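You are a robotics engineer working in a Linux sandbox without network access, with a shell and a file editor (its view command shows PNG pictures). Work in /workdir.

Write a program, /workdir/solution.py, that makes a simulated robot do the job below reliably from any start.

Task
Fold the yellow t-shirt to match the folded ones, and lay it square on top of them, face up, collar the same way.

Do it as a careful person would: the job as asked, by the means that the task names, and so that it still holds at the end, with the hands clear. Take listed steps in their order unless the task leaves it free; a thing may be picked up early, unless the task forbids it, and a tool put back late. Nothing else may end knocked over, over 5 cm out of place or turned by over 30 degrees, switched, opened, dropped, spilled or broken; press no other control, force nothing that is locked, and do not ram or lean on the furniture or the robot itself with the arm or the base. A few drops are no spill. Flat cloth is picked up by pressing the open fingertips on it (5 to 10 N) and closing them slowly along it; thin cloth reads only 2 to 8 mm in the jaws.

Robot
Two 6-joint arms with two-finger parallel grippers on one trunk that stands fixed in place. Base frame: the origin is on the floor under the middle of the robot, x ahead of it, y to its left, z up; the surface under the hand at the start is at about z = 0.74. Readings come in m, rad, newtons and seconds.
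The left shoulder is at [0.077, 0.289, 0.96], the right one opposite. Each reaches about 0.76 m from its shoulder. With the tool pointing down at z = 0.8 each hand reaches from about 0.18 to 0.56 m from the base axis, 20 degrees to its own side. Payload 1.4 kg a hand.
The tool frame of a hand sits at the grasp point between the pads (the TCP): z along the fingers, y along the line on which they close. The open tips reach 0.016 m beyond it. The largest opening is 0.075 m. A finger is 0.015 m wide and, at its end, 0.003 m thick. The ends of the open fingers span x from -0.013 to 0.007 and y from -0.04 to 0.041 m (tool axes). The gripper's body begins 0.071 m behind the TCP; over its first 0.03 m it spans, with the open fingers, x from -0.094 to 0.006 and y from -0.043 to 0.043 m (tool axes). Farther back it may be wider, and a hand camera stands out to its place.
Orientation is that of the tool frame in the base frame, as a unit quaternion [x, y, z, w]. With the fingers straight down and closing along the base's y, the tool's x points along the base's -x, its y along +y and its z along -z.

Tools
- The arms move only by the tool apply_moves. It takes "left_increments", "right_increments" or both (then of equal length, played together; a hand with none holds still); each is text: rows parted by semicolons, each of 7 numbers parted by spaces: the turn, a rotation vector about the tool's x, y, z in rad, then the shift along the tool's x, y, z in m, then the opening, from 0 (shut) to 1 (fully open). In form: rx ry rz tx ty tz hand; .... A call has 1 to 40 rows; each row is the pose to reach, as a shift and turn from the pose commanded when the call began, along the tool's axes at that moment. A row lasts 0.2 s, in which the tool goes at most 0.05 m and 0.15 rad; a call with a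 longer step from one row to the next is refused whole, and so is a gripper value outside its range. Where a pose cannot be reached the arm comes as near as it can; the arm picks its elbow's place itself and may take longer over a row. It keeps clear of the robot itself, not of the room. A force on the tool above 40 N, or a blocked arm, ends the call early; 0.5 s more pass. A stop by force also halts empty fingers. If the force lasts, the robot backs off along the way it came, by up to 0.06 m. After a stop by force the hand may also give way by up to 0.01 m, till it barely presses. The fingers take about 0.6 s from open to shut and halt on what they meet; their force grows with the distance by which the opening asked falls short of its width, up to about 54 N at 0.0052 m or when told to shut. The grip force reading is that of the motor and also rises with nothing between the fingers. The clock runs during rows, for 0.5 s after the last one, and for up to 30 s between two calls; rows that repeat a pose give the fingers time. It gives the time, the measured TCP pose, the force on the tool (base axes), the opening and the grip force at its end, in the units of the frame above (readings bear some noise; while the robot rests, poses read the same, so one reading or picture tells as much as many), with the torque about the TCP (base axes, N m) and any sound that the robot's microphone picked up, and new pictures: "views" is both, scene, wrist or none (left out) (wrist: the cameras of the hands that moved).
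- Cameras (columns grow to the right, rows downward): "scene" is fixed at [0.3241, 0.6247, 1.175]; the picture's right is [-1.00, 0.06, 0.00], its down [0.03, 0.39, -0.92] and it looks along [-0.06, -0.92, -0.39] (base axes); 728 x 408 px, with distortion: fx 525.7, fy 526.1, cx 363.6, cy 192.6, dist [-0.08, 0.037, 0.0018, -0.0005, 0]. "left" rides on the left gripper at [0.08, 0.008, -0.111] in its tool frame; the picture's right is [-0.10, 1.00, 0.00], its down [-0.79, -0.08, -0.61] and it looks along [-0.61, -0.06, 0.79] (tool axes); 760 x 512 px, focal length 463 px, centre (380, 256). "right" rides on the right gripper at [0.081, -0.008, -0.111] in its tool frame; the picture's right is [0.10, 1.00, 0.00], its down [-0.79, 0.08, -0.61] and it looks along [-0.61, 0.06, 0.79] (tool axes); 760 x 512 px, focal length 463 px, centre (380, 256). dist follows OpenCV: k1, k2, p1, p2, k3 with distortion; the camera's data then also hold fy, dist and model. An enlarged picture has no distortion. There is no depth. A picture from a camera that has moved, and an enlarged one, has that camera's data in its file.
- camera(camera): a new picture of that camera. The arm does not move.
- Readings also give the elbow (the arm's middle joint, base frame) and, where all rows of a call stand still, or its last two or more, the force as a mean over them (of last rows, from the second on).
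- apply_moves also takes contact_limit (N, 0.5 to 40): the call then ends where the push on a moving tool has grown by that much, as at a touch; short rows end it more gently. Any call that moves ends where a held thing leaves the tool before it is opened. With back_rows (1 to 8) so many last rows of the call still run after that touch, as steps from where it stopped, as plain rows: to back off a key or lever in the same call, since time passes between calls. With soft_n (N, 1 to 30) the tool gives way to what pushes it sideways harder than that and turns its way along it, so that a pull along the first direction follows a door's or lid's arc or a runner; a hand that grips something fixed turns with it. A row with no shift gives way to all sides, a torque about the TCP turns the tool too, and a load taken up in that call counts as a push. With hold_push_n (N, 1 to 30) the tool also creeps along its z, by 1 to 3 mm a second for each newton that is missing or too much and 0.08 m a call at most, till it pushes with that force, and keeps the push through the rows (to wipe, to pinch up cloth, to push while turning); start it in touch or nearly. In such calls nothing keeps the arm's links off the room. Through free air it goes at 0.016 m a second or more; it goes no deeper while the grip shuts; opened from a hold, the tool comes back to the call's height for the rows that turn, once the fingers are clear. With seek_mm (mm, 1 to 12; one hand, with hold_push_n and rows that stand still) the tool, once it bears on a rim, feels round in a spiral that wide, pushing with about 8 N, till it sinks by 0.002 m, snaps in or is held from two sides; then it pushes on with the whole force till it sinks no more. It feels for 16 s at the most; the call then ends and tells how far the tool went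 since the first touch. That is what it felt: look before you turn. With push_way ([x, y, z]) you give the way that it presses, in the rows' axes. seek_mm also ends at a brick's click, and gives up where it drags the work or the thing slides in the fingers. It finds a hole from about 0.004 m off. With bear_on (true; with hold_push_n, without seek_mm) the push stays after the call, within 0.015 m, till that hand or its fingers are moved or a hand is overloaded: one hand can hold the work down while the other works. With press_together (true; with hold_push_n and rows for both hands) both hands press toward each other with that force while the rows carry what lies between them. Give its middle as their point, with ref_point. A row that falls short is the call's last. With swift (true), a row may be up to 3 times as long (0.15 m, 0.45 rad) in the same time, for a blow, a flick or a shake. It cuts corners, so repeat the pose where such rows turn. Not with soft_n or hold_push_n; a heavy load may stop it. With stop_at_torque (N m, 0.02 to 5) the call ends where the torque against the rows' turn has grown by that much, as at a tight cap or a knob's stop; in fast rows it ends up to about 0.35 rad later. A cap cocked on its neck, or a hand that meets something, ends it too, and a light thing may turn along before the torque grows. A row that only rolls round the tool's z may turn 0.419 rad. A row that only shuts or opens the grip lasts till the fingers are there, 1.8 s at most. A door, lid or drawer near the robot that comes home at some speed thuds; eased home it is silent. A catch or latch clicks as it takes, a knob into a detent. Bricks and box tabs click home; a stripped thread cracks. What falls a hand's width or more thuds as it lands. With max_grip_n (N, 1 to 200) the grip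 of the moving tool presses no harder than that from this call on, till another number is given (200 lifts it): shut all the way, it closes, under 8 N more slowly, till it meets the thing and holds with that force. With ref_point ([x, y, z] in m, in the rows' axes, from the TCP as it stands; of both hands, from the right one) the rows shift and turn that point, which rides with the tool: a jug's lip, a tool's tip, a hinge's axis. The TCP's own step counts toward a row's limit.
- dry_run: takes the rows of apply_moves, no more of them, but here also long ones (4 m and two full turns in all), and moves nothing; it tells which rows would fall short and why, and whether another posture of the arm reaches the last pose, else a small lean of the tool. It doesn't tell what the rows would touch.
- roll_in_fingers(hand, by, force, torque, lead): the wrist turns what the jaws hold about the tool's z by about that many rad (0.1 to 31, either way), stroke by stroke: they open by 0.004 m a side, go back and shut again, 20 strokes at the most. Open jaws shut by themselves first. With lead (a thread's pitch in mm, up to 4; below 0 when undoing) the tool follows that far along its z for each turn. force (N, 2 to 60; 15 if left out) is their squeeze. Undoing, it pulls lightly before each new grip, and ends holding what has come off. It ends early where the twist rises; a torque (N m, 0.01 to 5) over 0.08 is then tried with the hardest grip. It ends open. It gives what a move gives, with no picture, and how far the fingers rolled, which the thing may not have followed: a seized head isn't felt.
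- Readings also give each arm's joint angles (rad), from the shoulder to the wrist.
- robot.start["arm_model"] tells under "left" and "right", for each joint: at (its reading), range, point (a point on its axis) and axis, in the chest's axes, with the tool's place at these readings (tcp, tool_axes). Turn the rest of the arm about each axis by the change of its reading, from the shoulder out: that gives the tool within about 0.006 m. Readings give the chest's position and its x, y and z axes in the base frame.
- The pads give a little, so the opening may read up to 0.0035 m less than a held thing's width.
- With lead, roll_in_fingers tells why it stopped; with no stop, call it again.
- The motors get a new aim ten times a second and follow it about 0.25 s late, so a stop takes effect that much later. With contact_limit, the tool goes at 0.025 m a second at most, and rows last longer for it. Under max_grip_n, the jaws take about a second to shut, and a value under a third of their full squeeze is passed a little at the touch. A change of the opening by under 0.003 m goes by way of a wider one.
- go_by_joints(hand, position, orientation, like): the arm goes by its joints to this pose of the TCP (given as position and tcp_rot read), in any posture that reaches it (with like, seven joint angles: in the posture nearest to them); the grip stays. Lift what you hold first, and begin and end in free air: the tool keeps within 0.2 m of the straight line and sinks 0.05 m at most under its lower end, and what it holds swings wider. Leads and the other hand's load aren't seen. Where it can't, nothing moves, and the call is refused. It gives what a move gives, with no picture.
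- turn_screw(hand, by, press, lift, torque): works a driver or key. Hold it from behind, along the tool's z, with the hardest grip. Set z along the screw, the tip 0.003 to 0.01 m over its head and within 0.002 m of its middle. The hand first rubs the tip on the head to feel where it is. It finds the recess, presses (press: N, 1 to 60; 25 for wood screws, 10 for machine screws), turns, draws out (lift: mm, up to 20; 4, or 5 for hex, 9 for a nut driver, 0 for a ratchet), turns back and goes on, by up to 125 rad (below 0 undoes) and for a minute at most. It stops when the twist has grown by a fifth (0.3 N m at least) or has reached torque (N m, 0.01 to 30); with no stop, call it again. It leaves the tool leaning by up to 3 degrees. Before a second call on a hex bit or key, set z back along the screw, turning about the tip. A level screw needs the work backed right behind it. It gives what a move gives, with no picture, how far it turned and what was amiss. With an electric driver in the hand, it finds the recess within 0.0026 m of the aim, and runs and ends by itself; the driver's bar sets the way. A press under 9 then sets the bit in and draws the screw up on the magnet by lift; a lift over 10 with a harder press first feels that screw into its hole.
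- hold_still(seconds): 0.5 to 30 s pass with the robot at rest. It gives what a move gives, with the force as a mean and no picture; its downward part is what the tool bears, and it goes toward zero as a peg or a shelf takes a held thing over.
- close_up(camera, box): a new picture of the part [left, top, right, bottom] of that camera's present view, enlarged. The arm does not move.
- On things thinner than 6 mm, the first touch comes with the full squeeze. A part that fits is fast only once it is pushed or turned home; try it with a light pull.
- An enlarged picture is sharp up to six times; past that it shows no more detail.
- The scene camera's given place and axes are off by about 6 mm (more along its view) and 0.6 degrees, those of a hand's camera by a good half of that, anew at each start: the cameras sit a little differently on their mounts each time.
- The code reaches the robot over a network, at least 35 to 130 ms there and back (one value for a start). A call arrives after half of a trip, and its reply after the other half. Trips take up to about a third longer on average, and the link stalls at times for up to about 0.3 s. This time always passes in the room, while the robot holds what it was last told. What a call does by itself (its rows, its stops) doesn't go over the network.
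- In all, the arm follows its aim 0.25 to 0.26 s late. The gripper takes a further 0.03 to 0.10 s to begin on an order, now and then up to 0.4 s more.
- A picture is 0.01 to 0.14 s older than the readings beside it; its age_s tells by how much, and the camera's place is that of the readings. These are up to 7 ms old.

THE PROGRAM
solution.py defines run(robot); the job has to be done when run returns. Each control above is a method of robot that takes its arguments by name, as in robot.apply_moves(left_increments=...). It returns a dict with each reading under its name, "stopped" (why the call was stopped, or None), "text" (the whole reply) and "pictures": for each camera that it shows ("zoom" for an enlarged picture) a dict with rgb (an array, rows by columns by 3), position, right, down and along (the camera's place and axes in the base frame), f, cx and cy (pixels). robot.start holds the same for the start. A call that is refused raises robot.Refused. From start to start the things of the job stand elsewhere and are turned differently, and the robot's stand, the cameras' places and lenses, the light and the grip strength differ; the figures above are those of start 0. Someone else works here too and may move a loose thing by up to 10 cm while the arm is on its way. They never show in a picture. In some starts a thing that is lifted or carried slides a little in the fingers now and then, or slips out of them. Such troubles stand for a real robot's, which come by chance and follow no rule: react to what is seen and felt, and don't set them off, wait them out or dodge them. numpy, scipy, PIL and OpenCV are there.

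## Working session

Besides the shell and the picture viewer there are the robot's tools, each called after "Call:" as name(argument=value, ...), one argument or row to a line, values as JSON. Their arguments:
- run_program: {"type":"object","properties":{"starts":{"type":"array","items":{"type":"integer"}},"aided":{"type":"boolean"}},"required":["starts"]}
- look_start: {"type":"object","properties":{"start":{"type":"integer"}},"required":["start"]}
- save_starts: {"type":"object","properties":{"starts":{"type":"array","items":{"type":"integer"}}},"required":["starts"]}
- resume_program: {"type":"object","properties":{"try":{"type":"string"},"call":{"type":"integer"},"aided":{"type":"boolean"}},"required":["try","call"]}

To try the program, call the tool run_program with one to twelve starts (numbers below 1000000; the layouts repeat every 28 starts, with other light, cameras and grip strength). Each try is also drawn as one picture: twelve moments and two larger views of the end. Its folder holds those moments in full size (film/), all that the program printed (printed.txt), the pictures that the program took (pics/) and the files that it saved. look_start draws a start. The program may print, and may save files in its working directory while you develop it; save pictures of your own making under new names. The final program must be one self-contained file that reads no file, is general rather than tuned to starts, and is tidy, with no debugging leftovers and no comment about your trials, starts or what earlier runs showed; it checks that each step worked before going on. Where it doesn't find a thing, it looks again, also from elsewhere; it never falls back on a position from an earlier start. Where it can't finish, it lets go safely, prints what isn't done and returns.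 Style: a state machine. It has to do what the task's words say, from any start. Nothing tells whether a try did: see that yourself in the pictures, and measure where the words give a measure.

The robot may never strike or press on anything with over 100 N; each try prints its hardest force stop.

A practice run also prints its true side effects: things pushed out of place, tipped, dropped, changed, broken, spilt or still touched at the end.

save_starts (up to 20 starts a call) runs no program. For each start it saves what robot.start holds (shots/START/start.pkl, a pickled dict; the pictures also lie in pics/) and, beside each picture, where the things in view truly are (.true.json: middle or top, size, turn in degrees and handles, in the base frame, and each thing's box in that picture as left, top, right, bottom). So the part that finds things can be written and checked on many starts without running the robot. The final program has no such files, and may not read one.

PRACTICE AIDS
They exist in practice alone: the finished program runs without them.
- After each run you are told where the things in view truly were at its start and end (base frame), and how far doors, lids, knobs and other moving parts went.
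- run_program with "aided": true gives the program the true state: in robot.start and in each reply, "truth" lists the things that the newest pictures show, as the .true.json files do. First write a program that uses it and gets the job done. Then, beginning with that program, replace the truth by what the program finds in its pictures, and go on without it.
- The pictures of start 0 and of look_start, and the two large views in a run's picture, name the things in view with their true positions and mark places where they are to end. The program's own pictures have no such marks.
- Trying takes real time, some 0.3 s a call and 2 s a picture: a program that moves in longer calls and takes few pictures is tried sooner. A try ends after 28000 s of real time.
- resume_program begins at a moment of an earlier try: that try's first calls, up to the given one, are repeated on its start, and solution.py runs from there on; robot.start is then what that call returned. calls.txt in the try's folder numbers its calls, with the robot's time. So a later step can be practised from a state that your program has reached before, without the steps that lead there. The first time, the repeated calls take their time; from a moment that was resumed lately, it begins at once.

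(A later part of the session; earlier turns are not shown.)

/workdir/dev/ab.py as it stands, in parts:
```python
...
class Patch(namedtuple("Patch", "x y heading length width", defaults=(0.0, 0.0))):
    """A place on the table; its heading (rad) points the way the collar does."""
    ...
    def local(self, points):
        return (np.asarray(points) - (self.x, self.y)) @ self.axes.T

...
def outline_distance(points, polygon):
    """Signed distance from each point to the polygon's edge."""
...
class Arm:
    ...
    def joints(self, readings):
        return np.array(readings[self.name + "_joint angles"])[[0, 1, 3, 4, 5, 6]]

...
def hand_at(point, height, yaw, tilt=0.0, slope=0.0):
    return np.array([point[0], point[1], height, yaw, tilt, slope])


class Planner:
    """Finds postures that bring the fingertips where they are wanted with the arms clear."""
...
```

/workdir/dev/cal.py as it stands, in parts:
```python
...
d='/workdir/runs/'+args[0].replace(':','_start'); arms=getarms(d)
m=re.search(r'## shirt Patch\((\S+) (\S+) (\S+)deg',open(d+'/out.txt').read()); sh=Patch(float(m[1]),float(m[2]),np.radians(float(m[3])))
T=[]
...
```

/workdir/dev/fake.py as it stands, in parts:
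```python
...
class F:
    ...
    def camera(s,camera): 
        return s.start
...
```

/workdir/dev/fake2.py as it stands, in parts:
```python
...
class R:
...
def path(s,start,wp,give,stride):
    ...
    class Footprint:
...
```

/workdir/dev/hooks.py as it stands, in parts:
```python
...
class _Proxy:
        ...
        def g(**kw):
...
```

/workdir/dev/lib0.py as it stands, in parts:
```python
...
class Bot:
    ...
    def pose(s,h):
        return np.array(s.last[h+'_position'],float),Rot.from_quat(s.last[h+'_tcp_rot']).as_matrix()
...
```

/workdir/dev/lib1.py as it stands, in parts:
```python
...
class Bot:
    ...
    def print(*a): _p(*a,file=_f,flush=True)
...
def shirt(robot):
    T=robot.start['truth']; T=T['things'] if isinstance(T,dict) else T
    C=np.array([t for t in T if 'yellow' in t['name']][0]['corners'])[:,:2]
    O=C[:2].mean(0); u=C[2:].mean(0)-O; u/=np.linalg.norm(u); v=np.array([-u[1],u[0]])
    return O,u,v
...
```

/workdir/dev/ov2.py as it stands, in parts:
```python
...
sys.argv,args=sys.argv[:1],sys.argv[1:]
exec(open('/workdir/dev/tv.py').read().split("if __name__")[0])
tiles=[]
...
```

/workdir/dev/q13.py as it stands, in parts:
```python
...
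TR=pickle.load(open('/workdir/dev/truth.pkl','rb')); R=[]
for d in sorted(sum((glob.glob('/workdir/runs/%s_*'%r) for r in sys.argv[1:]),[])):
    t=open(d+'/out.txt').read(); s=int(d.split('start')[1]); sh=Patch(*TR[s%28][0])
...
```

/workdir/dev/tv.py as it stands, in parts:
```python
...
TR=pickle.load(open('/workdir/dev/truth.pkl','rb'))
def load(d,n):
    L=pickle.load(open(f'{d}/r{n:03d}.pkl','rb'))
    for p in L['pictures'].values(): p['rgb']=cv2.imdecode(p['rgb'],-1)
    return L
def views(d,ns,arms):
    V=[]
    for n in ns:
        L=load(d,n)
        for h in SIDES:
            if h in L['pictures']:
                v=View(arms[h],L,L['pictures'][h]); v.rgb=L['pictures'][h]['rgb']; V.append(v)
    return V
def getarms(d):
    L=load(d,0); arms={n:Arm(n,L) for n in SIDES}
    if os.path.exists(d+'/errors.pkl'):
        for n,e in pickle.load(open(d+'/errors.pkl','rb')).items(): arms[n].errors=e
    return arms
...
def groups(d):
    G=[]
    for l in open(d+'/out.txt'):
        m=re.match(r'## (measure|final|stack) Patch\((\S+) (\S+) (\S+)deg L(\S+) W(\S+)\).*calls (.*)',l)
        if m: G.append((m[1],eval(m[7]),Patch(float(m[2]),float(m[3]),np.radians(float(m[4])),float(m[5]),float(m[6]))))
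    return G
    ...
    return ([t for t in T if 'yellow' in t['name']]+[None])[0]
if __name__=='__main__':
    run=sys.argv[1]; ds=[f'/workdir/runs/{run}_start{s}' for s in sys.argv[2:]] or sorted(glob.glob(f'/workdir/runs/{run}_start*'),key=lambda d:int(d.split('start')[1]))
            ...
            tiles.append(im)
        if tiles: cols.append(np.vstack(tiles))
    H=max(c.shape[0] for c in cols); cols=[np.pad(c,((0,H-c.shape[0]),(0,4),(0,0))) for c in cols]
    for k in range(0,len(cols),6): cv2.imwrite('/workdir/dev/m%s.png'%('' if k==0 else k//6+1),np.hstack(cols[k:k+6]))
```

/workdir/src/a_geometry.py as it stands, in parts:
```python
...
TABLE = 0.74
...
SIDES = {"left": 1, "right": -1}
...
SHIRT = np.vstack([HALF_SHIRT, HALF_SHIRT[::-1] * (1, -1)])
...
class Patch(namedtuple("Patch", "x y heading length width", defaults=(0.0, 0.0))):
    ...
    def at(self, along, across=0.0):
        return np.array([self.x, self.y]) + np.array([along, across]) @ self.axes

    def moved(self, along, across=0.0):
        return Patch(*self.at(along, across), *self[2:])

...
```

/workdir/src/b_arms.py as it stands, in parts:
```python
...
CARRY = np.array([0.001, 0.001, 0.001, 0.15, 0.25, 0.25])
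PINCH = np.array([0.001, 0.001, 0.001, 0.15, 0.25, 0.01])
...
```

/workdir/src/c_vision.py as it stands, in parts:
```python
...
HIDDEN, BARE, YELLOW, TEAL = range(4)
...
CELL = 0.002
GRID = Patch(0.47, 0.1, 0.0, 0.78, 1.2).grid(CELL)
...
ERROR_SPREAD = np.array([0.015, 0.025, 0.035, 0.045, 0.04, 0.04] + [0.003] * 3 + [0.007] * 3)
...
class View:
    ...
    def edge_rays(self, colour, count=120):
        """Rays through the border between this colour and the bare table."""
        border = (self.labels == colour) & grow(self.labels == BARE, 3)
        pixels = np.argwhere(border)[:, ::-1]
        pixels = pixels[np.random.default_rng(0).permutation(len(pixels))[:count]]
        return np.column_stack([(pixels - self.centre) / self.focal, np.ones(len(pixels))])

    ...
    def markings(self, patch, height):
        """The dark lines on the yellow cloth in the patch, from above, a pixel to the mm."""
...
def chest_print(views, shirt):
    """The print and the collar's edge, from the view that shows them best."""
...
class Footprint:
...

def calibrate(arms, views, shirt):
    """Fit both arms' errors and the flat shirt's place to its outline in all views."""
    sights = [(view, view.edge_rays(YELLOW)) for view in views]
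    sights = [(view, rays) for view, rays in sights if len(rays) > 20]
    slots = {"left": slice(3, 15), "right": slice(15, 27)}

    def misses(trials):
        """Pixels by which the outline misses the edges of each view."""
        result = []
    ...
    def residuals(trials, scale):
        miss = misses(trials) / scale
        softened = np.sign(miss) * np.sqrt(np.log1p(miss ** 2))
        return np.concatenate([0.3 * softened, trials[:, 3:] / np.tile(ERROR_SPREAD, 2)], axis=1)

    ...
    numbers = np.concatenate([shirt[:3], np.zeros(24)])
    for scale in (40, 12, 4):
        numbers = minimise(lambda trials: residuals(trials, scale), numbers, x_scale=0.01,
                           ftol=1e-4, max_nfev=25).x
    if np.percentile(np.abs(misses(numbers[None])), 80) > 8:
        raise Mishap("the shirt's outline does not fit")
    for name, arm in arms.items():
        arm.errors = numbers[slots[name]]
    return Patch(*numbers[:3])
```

Call:
run_program(
  starts=[2313,2314,2315,2317,2318,2319,2331,2333,2344,2338,2349,2339],
  aided=true,
)

```text
start 2313: the program ran to its end; ended at 131 s after 98 calls; force stops 0; side effects: none; picture: runs/022_start2313/film.png
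truly, at the start (base frame, m): yellow t-shirt middle [0.433, 0.01, 0.742]; folded teal t-shirt middle [0.457, 0.415, 0.771], turned -98.0 degrees; folded orange t-shirt middle [0.466, 0.411, 0.75], turned -101.0 degrees
truly, at the end (base frame, m): yellow t-shirt middle [0.45, 0.407, 0.798]; folded teal t-shirt middle [0.457, 0.415, 0.771], turned -98.0 degrees; folded orange t-shirt middle [0.466, 0.411, 0.75], turned -101.0 degrees
Done: the shirt lies folded on the stack.

start 2314: the program ran to its end; ended at 130 s after 100 calls; force stops 0; side effects: none; picture: runs/022_start2314/film.png
truly, at the start (base frame, m): yellow t-shirt middle [0.471, -0.031, 0.742]; folded teal t-shirt middle [0.385, 0.335, 0.771], turned -74.0 degrees; folded orange t-shirt middle [0.395, 0.347, 0.75], turned -77.0 degrees
truly, at the end (base frame, m): yellow t-shirt middle [0.38, 0.338, 0.799]; folded teal t-shirt middle [0.385, 0.335, 0.771], turned -74.0 degrees; folded orange t-shirt middle [0.395, 0.347, 0.75], turned -77.0 degrees
Done: the shirt lies folded on the stack.

start 2315: the program ran to its end; ended at 133 s after 96 calls; force stops 0; side effects: none; picture: runs/022_start2315/film.png
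truly, at the start (base frame, m): yellow t-shirt middle [0.482, -0.042, 0.742]; folded teal t-shirt middle [0.419, 0.356, 0.771], turned -80.0 degrees; folded orange t-shirt middle [0.43, 0.368, 0.75], turned -83.0 degrees
truly, at the end (base frame, m): yellow t-shirt middle [0.41, 0.359, 0.8]; folded teal t-shirt middle [0.419, 0.356, 0.771], turned -80.0 degrees; folded orange t-shirt middle [0.43, 0.368, 0.75], turned -83.0 degrees
Done: the shirt lies folded on the stack.

start 2317: the program ran to its end; ended at 133 s after 100 calls; force stops 0; side effects: none; picture: runs/022_start2317/film.png
truly, at the start (base frame, m): yellow t-shirt middle [0.419, -0.007, 0.742]; folded teal t-shirt middle [0.35, 0.392, 0.771], turned -77.0 degrees; folded orange t-shirt middle [0.36, 0.404, 0.75], turned -79.0 degrees
truly, at the end (base frame, m): yellow t-shirt middle [0.339, 0.384, 0.799]; folded teal t-shirt middle [0.35, 0.392, 0.771], turned -77.0 degrees; folded orange t-shirt middle [0.36, 0.404, 0.75], turned -79.0 degrees
Done: the shirt lies folded on the stack.

start 2318: the program ran to its end; ended at 134 s after 102 calls; force stops 0; side effects: none; picture: runs/022_start2318/film.png
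truly, at the start (base frame, m): yellow t-shirt middle [0.419, -0.009, 0.742]; folded teal t-shirt middle [0.34, 0.403, 0.771], turned -74.0 degrees; folded orange t-shirt middle [0.349, 0.415, 0.75], turned -77.0 degrees
truly, at the end (base frame, m): yellow t-shirt middle [0.33, 0.396, 0.8]; folded teal t-shirt middle [0.34, 0.403, 0.771], turned -74.0 degrees; folded orange t-shirt middle [0.349, 0.415, 0.75], turned -77.0 degrees
Done: the shirt lies folded on the stack.

start 2319: the program ran to its end; ended at 128 s after 96 calls; force stops 0; side effects: none; picture: runs/022_start2319/film.png
truly, at the start (base frame, m): yellow t-shirt middle [0.449, 0.025, 0.742]; folded teal t-shirt middle [0.298, 0.372, 0.771], turned -88.0 degrees; folded orange t-shirt middle [0.308, 0.377, 0.75], turned -91.0 degrees
truly, at the end (base frame, m): yellow t-shirt middle [0.294, 0.369, 0.796]; folded teal t-shirt middle [0.298, 0.372, 0.771], turned -88.0 degrees; folded orange t-shirt middle [0.308, 0.377, 0.75], turned -91.0 degrees
Done: the shirt lies folded on the stack.

start 2331: the program ran to its end; ended at 139 s after 98 calls; force stops 0; side effects: none; picture: runs/022_start2331/film.png
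truly, at the start (base frame, m): yellow t-shirt middle [0.444, 0.011, 0.742]; folded teal t-shirt middle [0.343, 0.402, 0.771], turned -107.0 degrees; folded orange t-shirt middle [0.353, 0.404, 0.75], turned -110.0 degrees
truly, at the end (base frame, m): yellow t-shirt middle [0.341, 0.399, 0.796]; folded teal t-shirt middle [0.343, 0.402, 0.771], turned -107.0 degrees; folded orange t-shirt middle [0.353, 0.404, 0.75], turned -110.0 degrees
Done: the shirt lies folded on the stack.

start 2333: the program ran to its end; ended at 214 s after 144 calls; force stops 0; side effects: none; picture: runs/022_start2333/film.png
truly, at the start (base frame, m): yellow t-shirt middle [0.434, 0.008, 0.742]; folded teal t-shirt middle [0.337, 0.401, 0.771], turned -71.0 degrees; folded orange t-shirt middle [0.345, 0.411, 0.75], turned -73.0 degrees
truly, at the end (base frame, m): yellow t-shirt middle [0.323, 0.4, 0.797]; folded teal t-shirt middle [0.337, 0.401, 0.771], turned -71.0 degrees; folded orange t-shirt middle [0.345, 0.411, 0.75], turned -73.0 degrees
Done: the shirt lies folded on the stack.

start 2344: the program ran to its end; ended at 213 s after 149 calls; force stops 0; side effects: none; picture: runs/022_start2344/film.png
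truly, at the start (base frame, m): yellow t-shirt middle [0.44, -0.018, 0.742]; folded teal t-shirt middle [0.425, 0.396, 0.771], turned -69.0 degrees; folded orange t-shirt middle [0.433, 0.405, 0.75], turned -72.0 degrees
truly, at the end (base frame, m): yellow t-shirt middle [0.424, 0.403, 0.795]; folded teal t-shirt middle [0.425, 0.396, 0.771], turned -69.0 degrees; folded orange t-shirt middle [0.433, 0.405, 0.75], turned -72.0 degrees
Not done: the shirt on the stack does not show its front smooth and upright.

start 2338: the program ran to its end; ended at 221 s after 146 calls; force stops 0; side effects: none; picture: runs/022_start2338/film.png
truly, at the start (base frame, m): yellow t-shirt middle [0.476, -0.121, 0.742]; folded teal t-shirt middle [0.349, 0.253, 0.771], turned -83.0 degrees; folded orange t-shirt middle [0.36, 0.262, 0.75], turned -86.0 degrees
truly, at the end (base frame, m): yellow t-shirt middle [0.351, 0.266, 0.797]; folded teal t-shirt middle [0.349, 0.253, 0.771], turned -83.0 degrees; folded orange t-shirt middle [0.36, 0.262, 0.75], turned -86.0 degrees
Done: the shirt lies folded on the stack.

start 2349: the program ran to its end; ended at 170 s after 127 calls; force stops 0; side effects: none; picture: runs/022_start2349/film.png
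truly, at the start (base frame, m): yellow t-shirt middle [0.489, -0.113, 0.742]; folded teal t-shirt middle [0.387, 0.331, 0.771], turned -92.0 degrees; folded orange t-shirt middle [0.397, 0.332, 0.75], turned -95.0 degrees
truly, at the end (base frame, m): yellow t-shirt middle [0.383, 0.332, 0.797]; folded teal t-shirt middle [0.387, 0.331, 0.771], turned -92.0 degrees; folded orange t-shirt middle [0.397, 0.332, 0.75], turned -95.0 degrees
Done: the shirt lies folded on the stack.

start 2339: the program ran to its end; ended at 209 s after 146 calls; force stops 0; side effects: none; picture: runs/022_start2339/film.png
truly, at the start (base frame, m): yellow t-shirt middle [0.41, 0.037, 0.742]; folded teal t-shirt middle [0.33, 0.395, 0.771], turned -67.0 degrees; folded orange t-shirt middle [0.338, 0.402, 0.75], turned -70.0 degrees
truly, at the end (base frame, m): yellow t-shirt middle [0.323, 0.393, 0.797]; folded teal t-shirt middle [0.33, 0.395, 0.771], turned -67.0 degrees; folded orange t-shirt middle [0.338, 0.402, 0.75], turned -70.0 degrees
Done: the shirt lies folded on the stack.
```

```bash
cd /workdir && python3 - <<'EOF'
t=open('/workdir/dev/tv.py').read()
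t=t.replace("if tiles: cols.append(np.vstack(tiles))","if tiles: cols.append(np.vstack([cv2.resize(x,None,fx=0.8,fy=0.8,interpolation=cv2.INTER_AREA) for x in tiles]))")
t=t.replace("    H=max(c.shape[0] for c in cols); cols=[np.pad(c,((0,H-c.shape[0]),(0,4),(0,0))) for c in cols]\n","    pad=lambda cs: [np.pad(c,((0,max(x.shape[0] for x in cs)-c.shape[0]),(0,4),(0,0))) for c in cs]\n")
t=t.replace("np.hstack(cols[k:k+6])","np.hstack(pad(cols[k:k+6]))")
open('/workdir/dev/tv.py','w').write(t)
EOF
python3 dev/tv.py 022; python3 dev/q15.py 022; for d in runs/022_*; do echo $d $(grep '^## \(measure\|PRINT\)' $d/out.txt | sed 's/.*deg//; s/calls.*//' | cut -c1-60); done; grep -A3 "flatten/press" runs/022_start231[37]/out.txt | grep " tip" | cut -c20-
```

```text
    022_2338  lay14 W0.173 | u  1 v -0 from right  86 F 8.1 w 4.4/51 > 4.3/51 | stack 0.349 0.241   6.0 | final 0.012 0.009 10.2 L0.218 W0.188 over 0.8 0.63
    022_2331  lay 7 W0.165 | u -5 v -0 from right  82 F 8.9 w 5.2/52 > 5.1/52 | stack 0.330 0.411 -15.7 | final 0.008 -0.006 -2.0 L0.211 W0.173 over 0.7 0.70
    022_2333  lay 9 W0.180 | u -0 v  2 from right  92 F 9.4 w 5.3/49 > 5.2/47 | stack 0.350 0.395  18.3 | final -0.006 -0.001 -1.5 L0.217 W0.180 over 2.7 0.40
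    022_2339  lay15 W0.168 | u  2 v  5 from right  89 F11.2 w 5.6/50 > 5.5/49 | stack 0.324 0.390  23.4 | final 0.001 -0.000  0.3 L0.208 W0.178 over 0.0 0.71
    022_2344  lay20 W0.177 | u -6 v  5 from right  93 F11.2 w 5.9/39 > 5.8/38 | stack 0.432 0.383  19.4 | final 0.007 0.005  8.1 L0.217 W0.187 over 1.8 0.27
    022_2349  lay25 W0.164 | u  1 v -0 from right  82 F 9.4 w 6.0/41 > 5.8/40 | stack 0.377 0.339  -0.4 | final 0.007 -0.000  0.5 L0.209 W0.160 over 0.0 0.40
    022_2314  lay18 W0.159 | u  4 v -3 from right  77 F10.1 w 5.9/53 > 5.8/52 | stack 0.375 0.338  16.8 | final 0.007 0.005  1.0 L0.210 W0.162 over 0.4 0.49
    022_2315  lay19 W0.155 | u  1 v -0 from right  77 F 7.7 w 6.5/49 > 6.3/48 | stack 0.409 0.350   9.6 | final 0.003 0.001 -0.8 L0.204 W0.164 over 0.0 0.60
    022_2313  lay17 W0.156 | u -8 v  6 from right  84 F 9.3 w 7.0/26 > 6.7/25 | stack 0.443 0.424  -7.0 | final 0.005 -0.010  1.5 L0.210 W0.166 over 0.0 0.66
    022_2319  lay23 W0.157 | u -2 v  1 from right  80 F 9.0 w 6.5/42 > 6.5/42 | stack 0.299 0.372   2.0 | final 0.006 -0.004  2.1 L0.212 W0.170 over 0.0 0.74
    022_2317  lay21 W0.160 | u -8 v  2 from right  82 F11.1 w 7.4/37 > 6.9/35 | stack 0.351 0.385  13.1 | final -0.000 -0.006 -5.8 L0.216 W0.168 over 0.6 0.60
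    022_2318  lay22 W0.143 | u -4 v  1 from right  72 F 9.3 w 7.2/46 > 7.1/45 | stack 0.326 0.403  16.8 | final 0.002 -0.001 -1.5 L0.210 W0.152 over 0.0 0.64
runs/022_start2313 L0.425 W0.156) over 0.0 ## PRINT Done: the shirt lies folded on the stack.
runs/022_start2314 L0.418 W0.159) over 1.1 ## PRINT Done: the shirt lies folded on the stack.
runs/022_start2315 L0.423 W0.155) over 0.1 ## PRINT Done: the shirt lies folded on the stack.
runs/022_start2317 L0.425 W0.160) over 0.0 ## PRINT Done: the shirt lies folded on the stack.
runs/022_start2318 L0.416 W0.143) over 1.6 ## PRINT Done: the shirt lies folded on the stack.
runs/022_start2319 L0.423 W0.157) over 0.8 ## PRINT Done: the shirt lies folded on the stack.
runs/022_start2331 L0.427 W0.165) over 0.0 ## PRINT Done: the shirt lies folded on the stack.
runs/022_start2333 L0.419 W0.172) over 3.6 L0.412 W0.178) over 7.4 L0.416 W0.180) over 0.2 ## PRINT Done: the shirt lies folded on the stack.
runs/022_start2338 L0.424 W0.185) over 0.0 L0.420 W0.171) over 0.1 L0.416 W0.173) over 0.2 ## PRINT Done: the shirt lies folded on the stack.
runs/022_start2339 L0.420 W0.173) over 0.5 L0.416 W0.168) over 0.0 L0.410 W0.168) over 0.0 ## PRINT Done: the shirt lies folded on the stack.
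runs/022_start2344 L0.425 W0.179) over 0.4 L0.420 W0.175) over 0.2 L0.422 W0.177) over 0.2 ## PRINT Not done: the shirt on the stack does not show its
runs/022_start2349 L0.425 W0.175) over 0.0 L0.423 W0.164) over 0.0 ## PRINT Done: the shirt lies folded on the stack.
out.txt-   l tip [0.375 0.448 0.846] ang [-8. -6. -1.] F [-6.1 -3.2 -0.9] w 0.0747 gf 0
out.txt-   l tip [0.387 0.453 0.791] ang [-6. -5.  0.] F [0.9 0.3 2.8] w 0.0747 gf 0
out.txt-   l tip [0.387 0.453 0.781] ang [-6. -5.  0.] F [2.  0.4 7. ] w 0.0747 gf 0
out.txt-   l tip [0.372 0.414 0.842] ang [-8. -7. -1.] F [4.7 2.  0.8] w 0.0747 gf 0
out.txt-   l tip [0.378 0.414 0.796] ang [-6. -4.  1.] F [1.  1.8 3.3] w 0.0747 gf 0
out.txt-   l tip [0.379 0.412 0.786] ang [-6. -4.  0.] F [0.2 0.9 4.3] w 0.0747 gf 0
out.txt-   l tip [0.381 0.412 0.783] ang [-6. -4.  0.] F [0.  1.7 5.1] w 0.0747 gf 0
out.txt-   l tip [0.403 0.426 0.846] ang [-7. -4.  0.] F [-9.  -3.9 -3.1] w 0.0747 gf 0
out.txt-   l tip [0.407 0.429 0.79 ] ang [-7. -6. -0.] F [-0.9 -1.8  3.2] w 0.0747 gf 0
out.txt-   l tip [0.408 0.428 0.783] ang [-7. -6. -1.] F [-0.6 -0.8  5. ] w 0.0743 gf 0
out.txt-   l tip [0.408 0.428 0.782] ang [-7. -6. -1.] F [-2.  -0.9  8. ] w 0.0743 gf 0
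out.txt-   l tip [0.279 0.387 0.846] ang [12. -7. -1.] F [-1.3 -1.3  1.1] w 0.0747 gf 0
out.txt-   l tip [0.288 0.39  0.792] ang [13. -5. -0.] F [ 0.8 -1.1  4. ] w 0.0747 gf 0
out.txt-   l tip [0.289 0.39  0.788] ang [13. -4. -0.] F [ 1.1 -0.3  4.1] w 0.0747 gf 0
out.txt-   l tip [0.289 0.39  0.786] ang [13. -4. -0.] F [ 1.3 -0.5  7. ] w 0.0747 gf 0
out.txt-   l tip [0.291 0.354 0.85 ] ang [13. -5. -0.] F [0.8 2.  3.3] w 0.0747 gf 0
out.txt-   l tip [0.292 0.349 0.788] ang [13. -6.  0.] F [0.1 0.8 4.2] w 0.0747 gf 0
out.txt-   l tip [0.292 0.349 0.785] ang [13. -6.  0.] F [0.5 0.8 5.8] w 0.0747 gf 0
out.txt-   l tip [0.292 0.349 0.784] ang [13. -6.  0.] F [-0.9  0.3  7.1] w 0.0747 gf 0
out.txt-   l tip [0.307 0.373 0.843] ang [14. -6. -0.] F [-4.3 -2.2 -0.1] w 0.0747 gf 0
out.txt-   l tip [0.323 0.379 0.795] ang [13. -4. -0.] F [0.4 0.3 3.8] w 0.0747 gf 0
out.txt-   l tip [0.324 0.379 0.79 ] ang [13. -4. -0.] F [ 1.6 -0.2  4.5] w 0.0747 gf 0
out.txt-   l tip [0.324 0.379 0.788] ang [13. -4. -0.] F [-0.1 -0.4  6.6] w 0.0747 gf 0
```

View /workdir/dev/m.png

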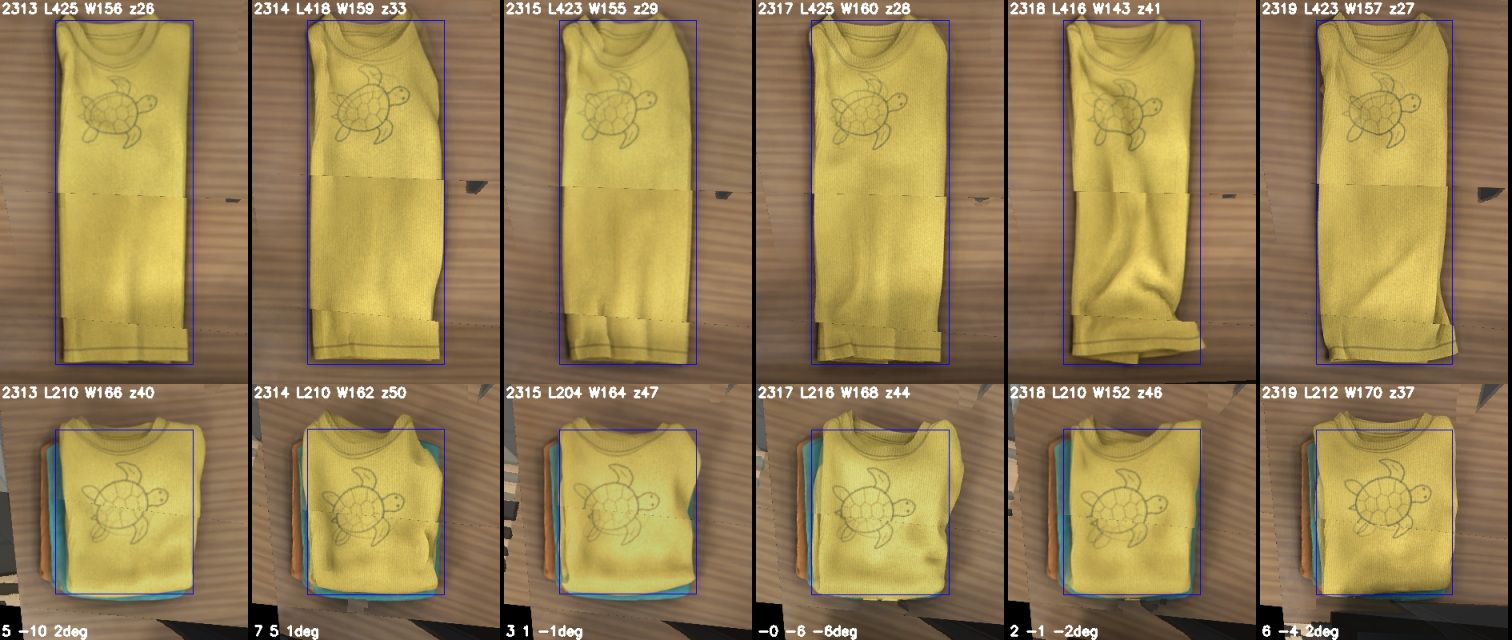

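View /workdir/dev/m2.png

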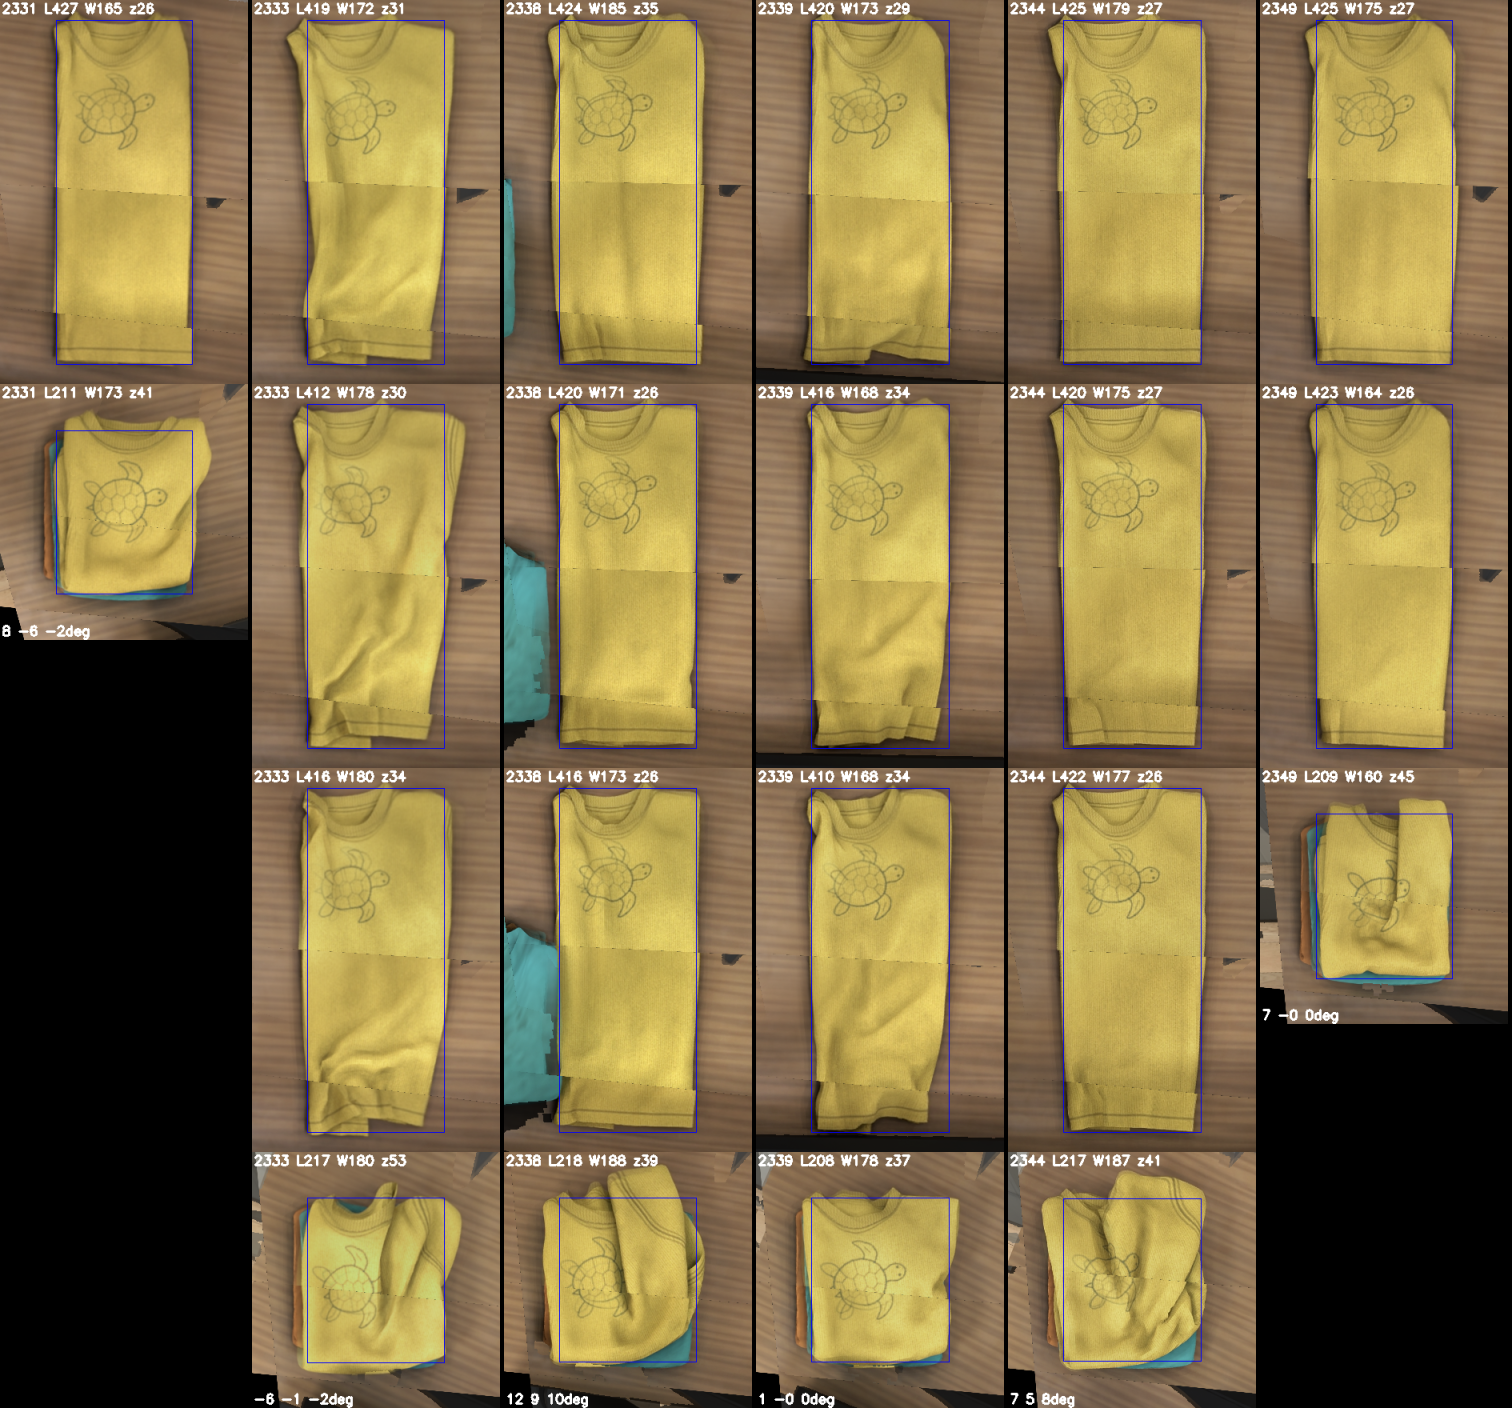

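```bash
cd /workdir && cat > dev/q17.py <<'EOF'
import sys,glob,re,pickle
src=open('/workdir/dev/tv.py').read().split("if __name__")[0]; exec(src)
R=[]
for d in sorted(sum((glob.glob('/workdir/runs/%s_*'%r) for r in sys.argv[1:]),[])):
    t=open(d+'/out.txt').read(); s=int(d.split('start')[1]); arms=getarms(d)
    G=[g for g in groups(d) if g[0]=='measure']
    if not G: continue
    m=re.findall(r'## shirt Patch\((\S+) (\S+) (\S+)deg',t)[-1]; sh=Patch(float(m[0]),float(m[1]),np.radians(float(m[2]))); true=Patch(*TR[s%28][0])
    pat=chest_print(views(d,range(6),arms),sh)
    _,ns,p=G[0]; V=views(d,ns,arms); f=Footprint(V,YELLOW,TABLE+0.008,p.heading); p=f.patch
    sq=Patch(*p.at(0.09),p.heading,0.22,0.22); best=(0,)
    v=V[-1]; 
    for tw in np.radians(range(-12,13,3)):
        q=Patch(*sq[:2],sq.heading+tw,0.22,0.22); r=cv2.matchTemplate(v.markings(q,TABLE+0.016),pat,cv2.TM_CCOEFF_NORMED); i=np.unravel_index(r.argmax(),r.shape)
        if r.max()>best[0]: best=(r.max(),p.local(q.at(i[0]*0.001-0.055,i[1]*0.001-0.055)),tw)
    pts=p.local(GRID[f.mask]); band=lambda a: pts[np.abs(pts[:,0]-a)<0.02,1]
    b=band(best[1][0]); w=len(b)*CELL**2/0.04; vl=b.mean()+w/2-best[1][1]; vr=b.mean()-w/2-best[1][1]
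    n=int(re.search(r'\[(\d+) fold_sides/travel',t)[1]); o=''
    for hv in views(d,[n],arms):
        rays=hv.edge_rays(YELLOW,400); pl,ax=hv.camera(hv.arm.errors); ways=rays@ax.T; dep=(TABLE+0.003-pl[2])/ways[:,2]; P=pl[:2]+ways[:,:2]*dep[:,None]; k=(dep>0)&(dep<0.4); P=P[k]; dep=dep[k]
        u=0.38 if hv.arm.name=='left' else 0.04
        if len(P)<20: o+=' | none'; continue
        fit=least_squares(lambda x: np.r_[outline_distance(Patch(*(np.array(sh[:3])+x)).local(P),SHIRT)*0.15/dep,x*[0.05,0.05,0.02]],np.zeros(3),loss='soft_l1',f_scale=0.002)
        e=Patch(*(np.array(sh[:3])+fit.x)).local(sh.at(u,0.071))-(u,0.071)
        o+=' | %s n%3d du%3.0f dv%3.0f'%(hv.arm.name[0],len(P),*e*1000)
    e=true.local(sh.at(0.38,0.071))-(0.38,0.071)
    R.append((vl,'%-9s lay%2d W%.0f match%.2f vL%3.0f vR%4.0f | est-true du%3.0f dv%3.0f dh%4.1f%s'%(d[14:].replace('start',''),s%28,p.width*1000,best[0],vl*1000,vr*1000,*e*1000,np.degrees(sh.heading-true.heading),o)+' err '+' '.join('%.1f'%x for x in np.degrees(arms['left'].errors[:6]))))
print('\n'.join(r[1] for r in sorted(R)))
EOF
python3 dev/q17.py 020 021 022
```

```text
022_2318  lay22 W143 match0.28 vL 59 vR -88 | est-true du -4 dv  3 dh 0.5 | l n400 du  1 dv  1 | r n400 du -0 dv -3 err -0.6 0.7 0.1 1.2 -1.1 -1.4
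020_2195  lay11 W155 match0.34 vL 59 vR -95 | est-true du -6 dv -0 dh 0.2 | l n400 du  1 dv -1 | r n400 du -2 dv -1 err -0.0 0.9 0.1 0.8 -0.0 1.0
020_2196  lay12 W154 match0.77 vL 61 vR -96 | est-true du  2 dv -6 dh-0.2 | l n400 du -1 dv -0 | r n400 du  1 dv -2 err -0.3 0.9 -0.7 -0.6 -1.7 2.3
021_2284  lay16 W148 match0.53 vL 61 vR -84 | est-true du  7 dv -2 dh-0.5 | l n400 du -2 dv -1 | r n400 du  1 dv -3 err 0.7 0.8 -1.2 -0.9 1.2 -1.1
022_2315  lay19 W155 match0.54 vL 62 vR -96 | est-true du-10 dv -8 dh-0.4 | l n400 du  1 dv  1 | r n400 du  1 dv -4 err 0.6 1.2 -0.9 2.0 -0.6 -0.6
021_2277  lay 9 W181 match0.66 vL 62 vR-122 | est-true du 15 dv-15 dh-1.7 | l n400 du -3 dv -1 | r n400 du  3 dv -2 err -0.0 0.9 -1.1 -4.7 -3.9 -1.4
021_2241  lay 1 W158 match0.52 vL 62 vR -92 | est-true du -6 dv 13 dh 1.6 | l n400 du  4 dv -1 | r n400 du -4 dv -4 err -1.1 1.2 0.3 1.9 0.8 0.2
021_2276  lay 8 W164 match0.63 vL 63 vR-102 | est-true du  3 dv 13 dh 1.4 | l n400 du  0 dv  0 | r n400 du -4 dv -4 err -1.2 1.1 -0.7 1.6 0.8 -0.2
021_2275  lay 7 W168 match0.75 vL 64 vR-107 | est-true du -1 dv  5 dh 0.9 | l n400 du  4 dv -1 | r n400 du -0 dv -1 err -0.1 1.6 -0.5 1.0 1.3 -0.9
022_2317  lay21 W160 match0.77 vL 64 vR-102 | est-true du  2 dv -8 dh-1.2 | l n400 du -2 dv -3 | r n400 du  4 dv -0 err 0.6 0.7 0.2 -3.0 -0.2 0.1
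021_2288  lay20 W173 match0.74 vL 65 vR-112 | est-true du  4 dv-10 dh-1.3 | l n400 du -4 dv  1 | r n400 du  6 dv -3 err 1.3 0.3 0.1 -3.9 0.9 2.0
022_2333  lay 9 W172 match0.75 vL 65 vR-118 | est-true du 16 dv -8 dh-1.6 | l n400 du -2 dv -1 | r n400 du  5 dv -4 err -0.4 0.7 -1.4 -4.0 -3.6 -2.2
020_2199  lay15 W150 match0.44 vL 65 vR -82 | est-true du -1 dv -4 dh-0.5 | l n400 du -3 dv -3 | r n400 du -0 dv -3 err 0.3 0.6 -0.5 0.1 0.4 1.9
021_2243  lay 3 W159 match0.75 vL 65 vR -96 | est-true du -1 dv  4 dh 0.9 | l n400 du  3 dv -1 | r n400 du -2 dv -3 err -1.0 1.1 0.6 0.0 -1.1 2.2
020_2222  lay10 W157 match0.65 vL 65 vR -93 | est-true du  0 dv  2 dh 0.4 | l n400 du  2 dv  0 | r n400 du  3 dv -2 err 0.3 1.2 -0.5 0.0 1.3 -1.7
020_2227  lay15 W156 match0.70 vL 66 vR -93 | est-true du -3 dv -3 dh-0.2 | l n400 du -1 dv -3 | r n400 du -2 dv -3 err 0.2 0.8 -0.0 -0.3 0.4 2.0
021_2273  lay 5 W166 match0.74 vL 66 vR-102 | est-true du-14 dv  7 dh 0.9 | l n400 du  2 dv -1 | r n400 du  1 dv -2 err 0.0 1.1 0.1 3.5 1.8 0.7
021_2242  lay 2 W160 match0.73 vL 66 vR -96 | est-true du -0 dv -4 dh-0.7 | l n400 du  1 dv -1 | r n400 du  5 dv -1 err 1.0 0.7 -0.7 -1.1 0.7 -1.6
021_2244  lay 4 W160 match0.73 vL 66 vR -95 | est-true du -6 dv  2 dh 0.4 | l n368 du  3 dv  1 | r n400 du  1 dv -4 err 1.0 1.1 -0.1 0.9 2.9 -0.5
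022_2314  lay18 W159 match0.51 vL 66 vR -89 | est-true du -3 dv  4 dh 0.9 | l n400 du  1 dv  2 | r n400 du -2 dv -4 err -0.3 1.4 -0.6 2.0 0.8 -0.9
022_2339  lay15 W173 match0.84 vL 67 vR-103 | est-true du -1 dv -3 dh-0.2 | l n400 du -3 dv -1 | r n400 du  0 dv -3 err 0.1 0.7 -0.4 -0.1 0.3 2.1
022_2344  lay20 W179 match0.87 vL 67 vR-116 | est-true du  5 dv-14 dh-1.9 | l n400 du -3 dv -0 | r n400 du  7 dv -1 err 1.7 0.3 -0.4 -3.7 1.0 2.4
021_2240  lay 0 W155 match0.68 vL 68 vR -85 | est-true du  3 dv -4 dh-0.3 | l n400 du -2 dv  0 | r n400 du  2 dv -4 err 0.8 0.7 -0.9 -0.6 1.7 0.5
022_2319  lay23 W157 match0.62 vL 68 vR -88 | est-true du  9 dv -2 dh-0.4 | l n400 du -2 dv  1 | r n400 du  2 dv -2 err -0.2 0.7 -1.0 -1.7 -0.7 2.5
022_2313  lay17 W156 match0.63 vL 68 vR -91 | est-true du -4 dv  8 dh 0.8 | l n400 du  3 dv -2 | r n400 du -0 dv -1 err 0.1 1.1 0.4 0.4 2.6 -0.3
022_2331  lay 7 W165 match0.82 vL 68 vR -98 | est-true du  1 dv  7 dh 1.1 | l n400 du  1 dv  0 | r n400 du  1 dv -3 err -0.3 1.2 -1.0 1.7 1.4 -0.6
021_2274  lay 6 W166 match0.66 vL 69 vR -96 | est-true du  5 dv  4 dh 0.5 | l n400 du -1 dv -0 | r n400 du -2 dv -5 err -0.9 1.1 -0.9 -0.1 -0.9 0.8
020_2210  lay26 W146 match0.22 vL 69 vR -78 | est-true du -2 dv  8 dh 1.9 | l n400 du  2 dv  1 | r n400 du -8 dv -4 err -1.9 1.5 -0.5 2.9 -1.2 3.5
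022_2338  lay14 W185 match0.68 vL 69 vR-117 | est-true du -1 dv-19 dh-1.7 | l n322 du -1 dv  2 | r n400 du  6 dv -5 err 1.4 1.0 -0.9 -2.2 -1.4 0.5
020_2194  lay10 W160 match0.77 vL 70 vR -97 | est-true du -1 dv  4 dh 0.5 | l n400 du  1 dv  1 | r n400 du  4 dv -2 err 0.3 1.1 -0.7 0.5 1.4 -1.7
020_2211  lay27 W160 match0.80 vL 71 vR -92 | est-true du  2 dv  3 dh 0.1 | l n373 du  0 dv  3 | r n400 du  1 dv -3 err 0.2 1.0 -1.2 0.5 1.1 -2.0
022_2349  lay25 W175 match0.73 vL 71 vR-105 | est-true du  4 dv  7 dh 1.0 | l n391 du  4 dv  0 | r n400 du -1 dv -3 err -1.0 1.4 -0.4 1.0 -0.3 1.0
020_2204  lay20 W170 match0.69 vL 71 vR-103 | est-true du  3 dv-16 dh-1.9 | l n400 du -3 dv -0 | r n400 du  6 dv -2 err 2.0 0.3 -0.6 -3.4 0.9 2.2
020_2208  lay24 W161 match0.67 vL 72 vR -87 | est-true du -9 dv  1 dh 0.4 | l n400 du  2 dv  4 | r n400 du  1 dv -4 err -0.3 1.6 -0.5 2.9 -1.2 -4.1
020_2197  lay13 W164 match0.48 vL 73 vR -89 | est-true du-17 dv -0 dh 0.1 | l n400 du -3 dv  6 | r n400 du  3 dv -2 err 0.8 0.7 0.3 2.6 0.9 -1.8
020_2198  lay14 W168 match0.59 vL 74 vR -92 | est-true du -6 dv-21 dh-2.0 | l n374 du -6 dv  4 | r n400 du  5 dv -5 err 1.8 0.6 -1.2 -1.2 -1.4 0.6
```

```bash
cd /workdir && cat > dev/q18.py <<'EOF'
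"""calibration with the shirt held at its true place vs free: tip differences along the side-fold path"""
import sys,glob,re,pickle
src=open('/workdir/dev/tv.py').read().split("if __name__")[0]; exec(src)
csrc=open('/workdir/src/c_vision.py').read(); csrc=csrc[csrc.index('def calibrate'):].replace('def calibrate','def calfix').replace("trials[:, 3:] / np.tile(ERROR_SPREAD, 2)]","trials[:, 3:] / np.tile(ERROR_SPREAD, 2), (trials[:, :3] - shirt[:3]) / PIN]").replace("    return Patch(*numbers[:3])","    return Patch(*numbers[:3]), (residuals(numbers[None], 4) ** 2)[0, :-3].sum()")
exec(csrc); np.set_printoptions(precision=1,suppress=True,linewidth=200)
LEAD={'020':0,'021':0,'022':0.007}; R=[]
for d in sorted(sum((glob.glob('/workdir/runs/%s_*'%r) for r in sys.argv[1:]),[])):
    t=open(d+'/out.txt').read(); s=int(d.split('start')[1]); arms=getarms(d); run=d[14:17]
    lead=LEAD[run]-(0.018 if run=='021' and s>=2268 else 0.034 if run=='022' and s>=2324 else 0)
    p=[g for g in groups(d) if g[0]=='measure'][0][2]
    m=re.findall(r'## shirt Patch\((\S+) (\S+) (\S+)deg',t)[-1]; sh=Patch(float(m[0]),float(m[1]),np.radians(float(m[2]))); true=Patch(*TR[s%28][0])
    n=int(re.search(r'\[(\d+) fold_sides/travel',t)[1]); L=load(d,n); q={h:arms[h].joints(L) for h in SIDES}
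    pl=Planner(arms); cr=sh.moved(0,0.071); end=np.clip(0.12-cr.at(0.22)[1],0.007,0.15)
    line=lambda a,z:{'left':hand_at(cr.at(0.38,a),TABLE+z,cr.heading,0.5),'right':hand_at(cr.at(max(0.025,0.225-cr.x),a),TABLE+z,cr.heading,-0.25)}
    P0=pl.path(q,[line(0,0)],PINCH,0.05)[-1]; P1=pl.path(P0,[line(end-0.06,0.27)],CARRY,0.05)[-1]; P2=pl.path(P1,[line(end,0.012)],CARRY,0.05)[-1]
    est=[{h:arms[h].pose(P[h])[:3] for h in SIDES} for P in (P0,P1,P2)]
    V=views(d,range(6),arms); PIN=np.array([1,1,1.]); _,c0=calfix(arms,V,sh); PIN=np.array([0.001,0.001,0.001]); _,c1=calfix(arms,V,true)
    tr=[{h:arms[h].pose(P[h])[:3] for h in SIDES} for P in (P0,P1,P2)]
    e=[{h:np.r_[true.local(b[h][:2])-sh.local(a[h][:2]),b[h][2]-a[h][2]]*1000 for h in SIDES} for a,b in zip(est,tr)]
    W=p.width*1000+lead*500
    R.append((W,'%-9s lay%2d W%.0f dh%4.1f cost %.0f>%.0f | pinch l%s r%s | high l%s r%s'%(d[14:].replace('start',''),s%28,W,np.degrees(sh.heading-true.heading),c0,c1,e[0]['left'],e[0]['right'],e[1]['left'],e[1]['right'])))
print('\n'.join(r[1] for r in sorted(R)))
EOF
(timeout 570 python3 dev/q18.py 020 > /tmp/a.txt 2>&1 & timeout 570 python3 dev/q18.py 022 > /tmp/b.txt 2>&1; wait); cat /tmp/a.txt /tmp/b.txt | sort -k4
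```

```text
022_2331  lay 7 W152 dh 1.1 cost 39>44 | pinch l[-1.   0.9 -0.4] r[ 3.1 -3.1  1.9] | high l[-0.8  0.8 -0.2] r[ 2.8 -3.4  0.6]
022_2333  lay 9 W158 dh-1.6 cost 45>71 | pinch l[12.1 -0.7  1. ] r[6.8 1.8 2.4] | high l[11.6 -0.8 -0.3] r[6.2 1.4 0.4]
020_2211  lay27 W160 dh 0.1 cost 36>37 | pinch l[ 0.4  0.3 -0.1] r[2.2 0.7 0.3] | high l[ 0.7  0.3 -0. ] r[ 2.4  0.8 -0.2]
020_2197  lay13 W164 dh 0.1 cost 41>64 | pinch l[-10.    3.6  -3.1] r[-10.6   4.2  -4.1] | high l[-8.9  2.9 -1.2] r[-10.1   4.6  -1.4]
020_2195  lay11 W155 dh 0.2 cost 24>29 | pinch l[-3.7  0.4  0.8] r[-4.3  0.6 -1.6] | high l[-4.5  1.   1. ] r[-4.6  1.  -0.6]
020_2222  lay10 W157 dh 0.4 cost 31>32 | pinch l[-0.2  0.4  0. ] r[ 1.  -1.5  0.5] | high l[-0.   0.3  0.1] r[ 1.  -1.5  0.1]
020_2208  lay24 W161 dh 0.4 cost 45>53 | pinch l[-6.3  1.8 -0.7] r[-5.7  0.6 -1.4] | high l[-6.2  1.8 -0.1] r[-5.8  0.6 -0.2]
022_2318  lay22 W146 dh 0.5 cost 27>30 | pinch l[-3.   1.  -0.9] r[-1.4 -0.4 -0.8] | high l[-2.7  0.9 -0.3] r[-1.2 -0.2 -0.3]
020_2194  lay10 W160 dh 0.5 cost 35>36 | pinch l[-1.4  0.8 -0.6] r[ 0.7 -1.1  0.5] | high l[-1.1  0.7 -0.4] r[ 0.7 -1.2  0. ]
022_2313  lay17 W160 dh 0.8 cost 30>33 | pinch l[-3.4  1.4 -1.4] r[0.7 0.2 0.9] | high l[-3.   1.2 -0.6] r[ 0.4 -0.1  0.4]
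022_2314  lay18 W162 dh 0.9 cost 41>44 | pinch l[-2.5  1.6 -1.1] r[-0.2 -2.4  0.1] | high l[-2.   1.3 -0.7] r[-0.3 -2.4  0.2]
022_2349  lay25 W162 dh 1.0 cost 38>44 | pinch l[0.1 0.8 0.4] r[ 3.3 -4.   1.3] | high l[-0.6  0.9  0.2] r[ 3.3 -4.2 -0. ]
020_2210  lay26 W146 dh 1.9 cost 56>69 | pinch l[-4.   1.5  0.8] r[ 2.5 -4.9  1.2] | high l[-3.2  1.1  0.7] r[ 2.  -5.6  1.2]
020_2227  lay15 W156 dh-0.2 cost 29>30 | pinch l[-1.5 -0.7  0.4] r[-3.2 -0.2 -1.1] | high l[-1.7 -0.6  0.5] r[-2.8  0.1 -0.2]
022_2339  lay15 W160 dh-0.2 cost 39>39 | pinch l[-0.   0.2  0.7] r[-2.  -0.3 -1.2] | high l[-0.   0.3  0.6] r[-1.5  0.2 -0.4]
020_2196  lay12 W154 dh-0.2 cost 40>43 | pinch l[ 2.1 -1.6  2.1] r[-1.1 -2.7 -0.3] | high l[ 1.4 -1.3  1.1] r[-1.1 -2.6  0.1]
022_2315  lay19 W158 dh-0.4 cost 37>48 | pinch l[-3.7  0.4  0.1] r[-8.   1.  -2.9] | high l[-3.9  0.4  0.3] r[-8.   1.4 -0.4]
022_2319  lay23 W160 dh-0.4 cost 42>50 | pinch l[ 6.  -0.8  1.5] r[ 5.  -0.9  1.5] | high l[ 5.8 -0.6  0.6] r[ 4.6 -1.   0. ]
020_2199  lay15 W150 dh-0.5 cost 39>40 | pinch l[ 0.3 -1.2  0.2] r[-1.9  0.4 -0.6] | high l[ 0.1 -1.1  0.2] r[-1.8  0.5 -0.2]
022_2317  lay21 W164 dh-1.2 cost 32>40 | pinch l[ 3.1 -1.7  0.6] r[-1.1  2.  -2.2] | high l[ 2.8 -1.6  0.2] r[-0.4  3.1 -1.8]
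022_2338  lay14 W172 dh-1.7 cost 56>70 | pinch l[ 5.2 -5.8  2.3] r[-4.3  0.3 -1.4] | high l[ 4.2 -5.2  1.3] r[-4.2  0.7 -0.4]
020_2204  lay20 W170 dh-1.9 cost 47>61 | pinch l[ 5.6 -5.2  3.8] r[-1.8  2.6 -2.3] | high l[ 3.9 -4.2  2.6] r[-1.1  3.4 -1.3]
022_2344  lay20 W166 dh-1.9 cost 50>62 | pinch l[ 5.9 -4.5  3.2] r[-0.6  3.8 -1.6] | high l[ 4.7 -3.8  1.8] r[-0.1  4.2 -0.9]
020_2198  lay14 W168 dh-2.0 cost 49>64 | pinch l[ 3.2 -5.8  2.1] r[-7.2  3.  -2.6] | high l[ 2.6 -5.2  1.5] r[-6.8  3.9 -1.2]
```

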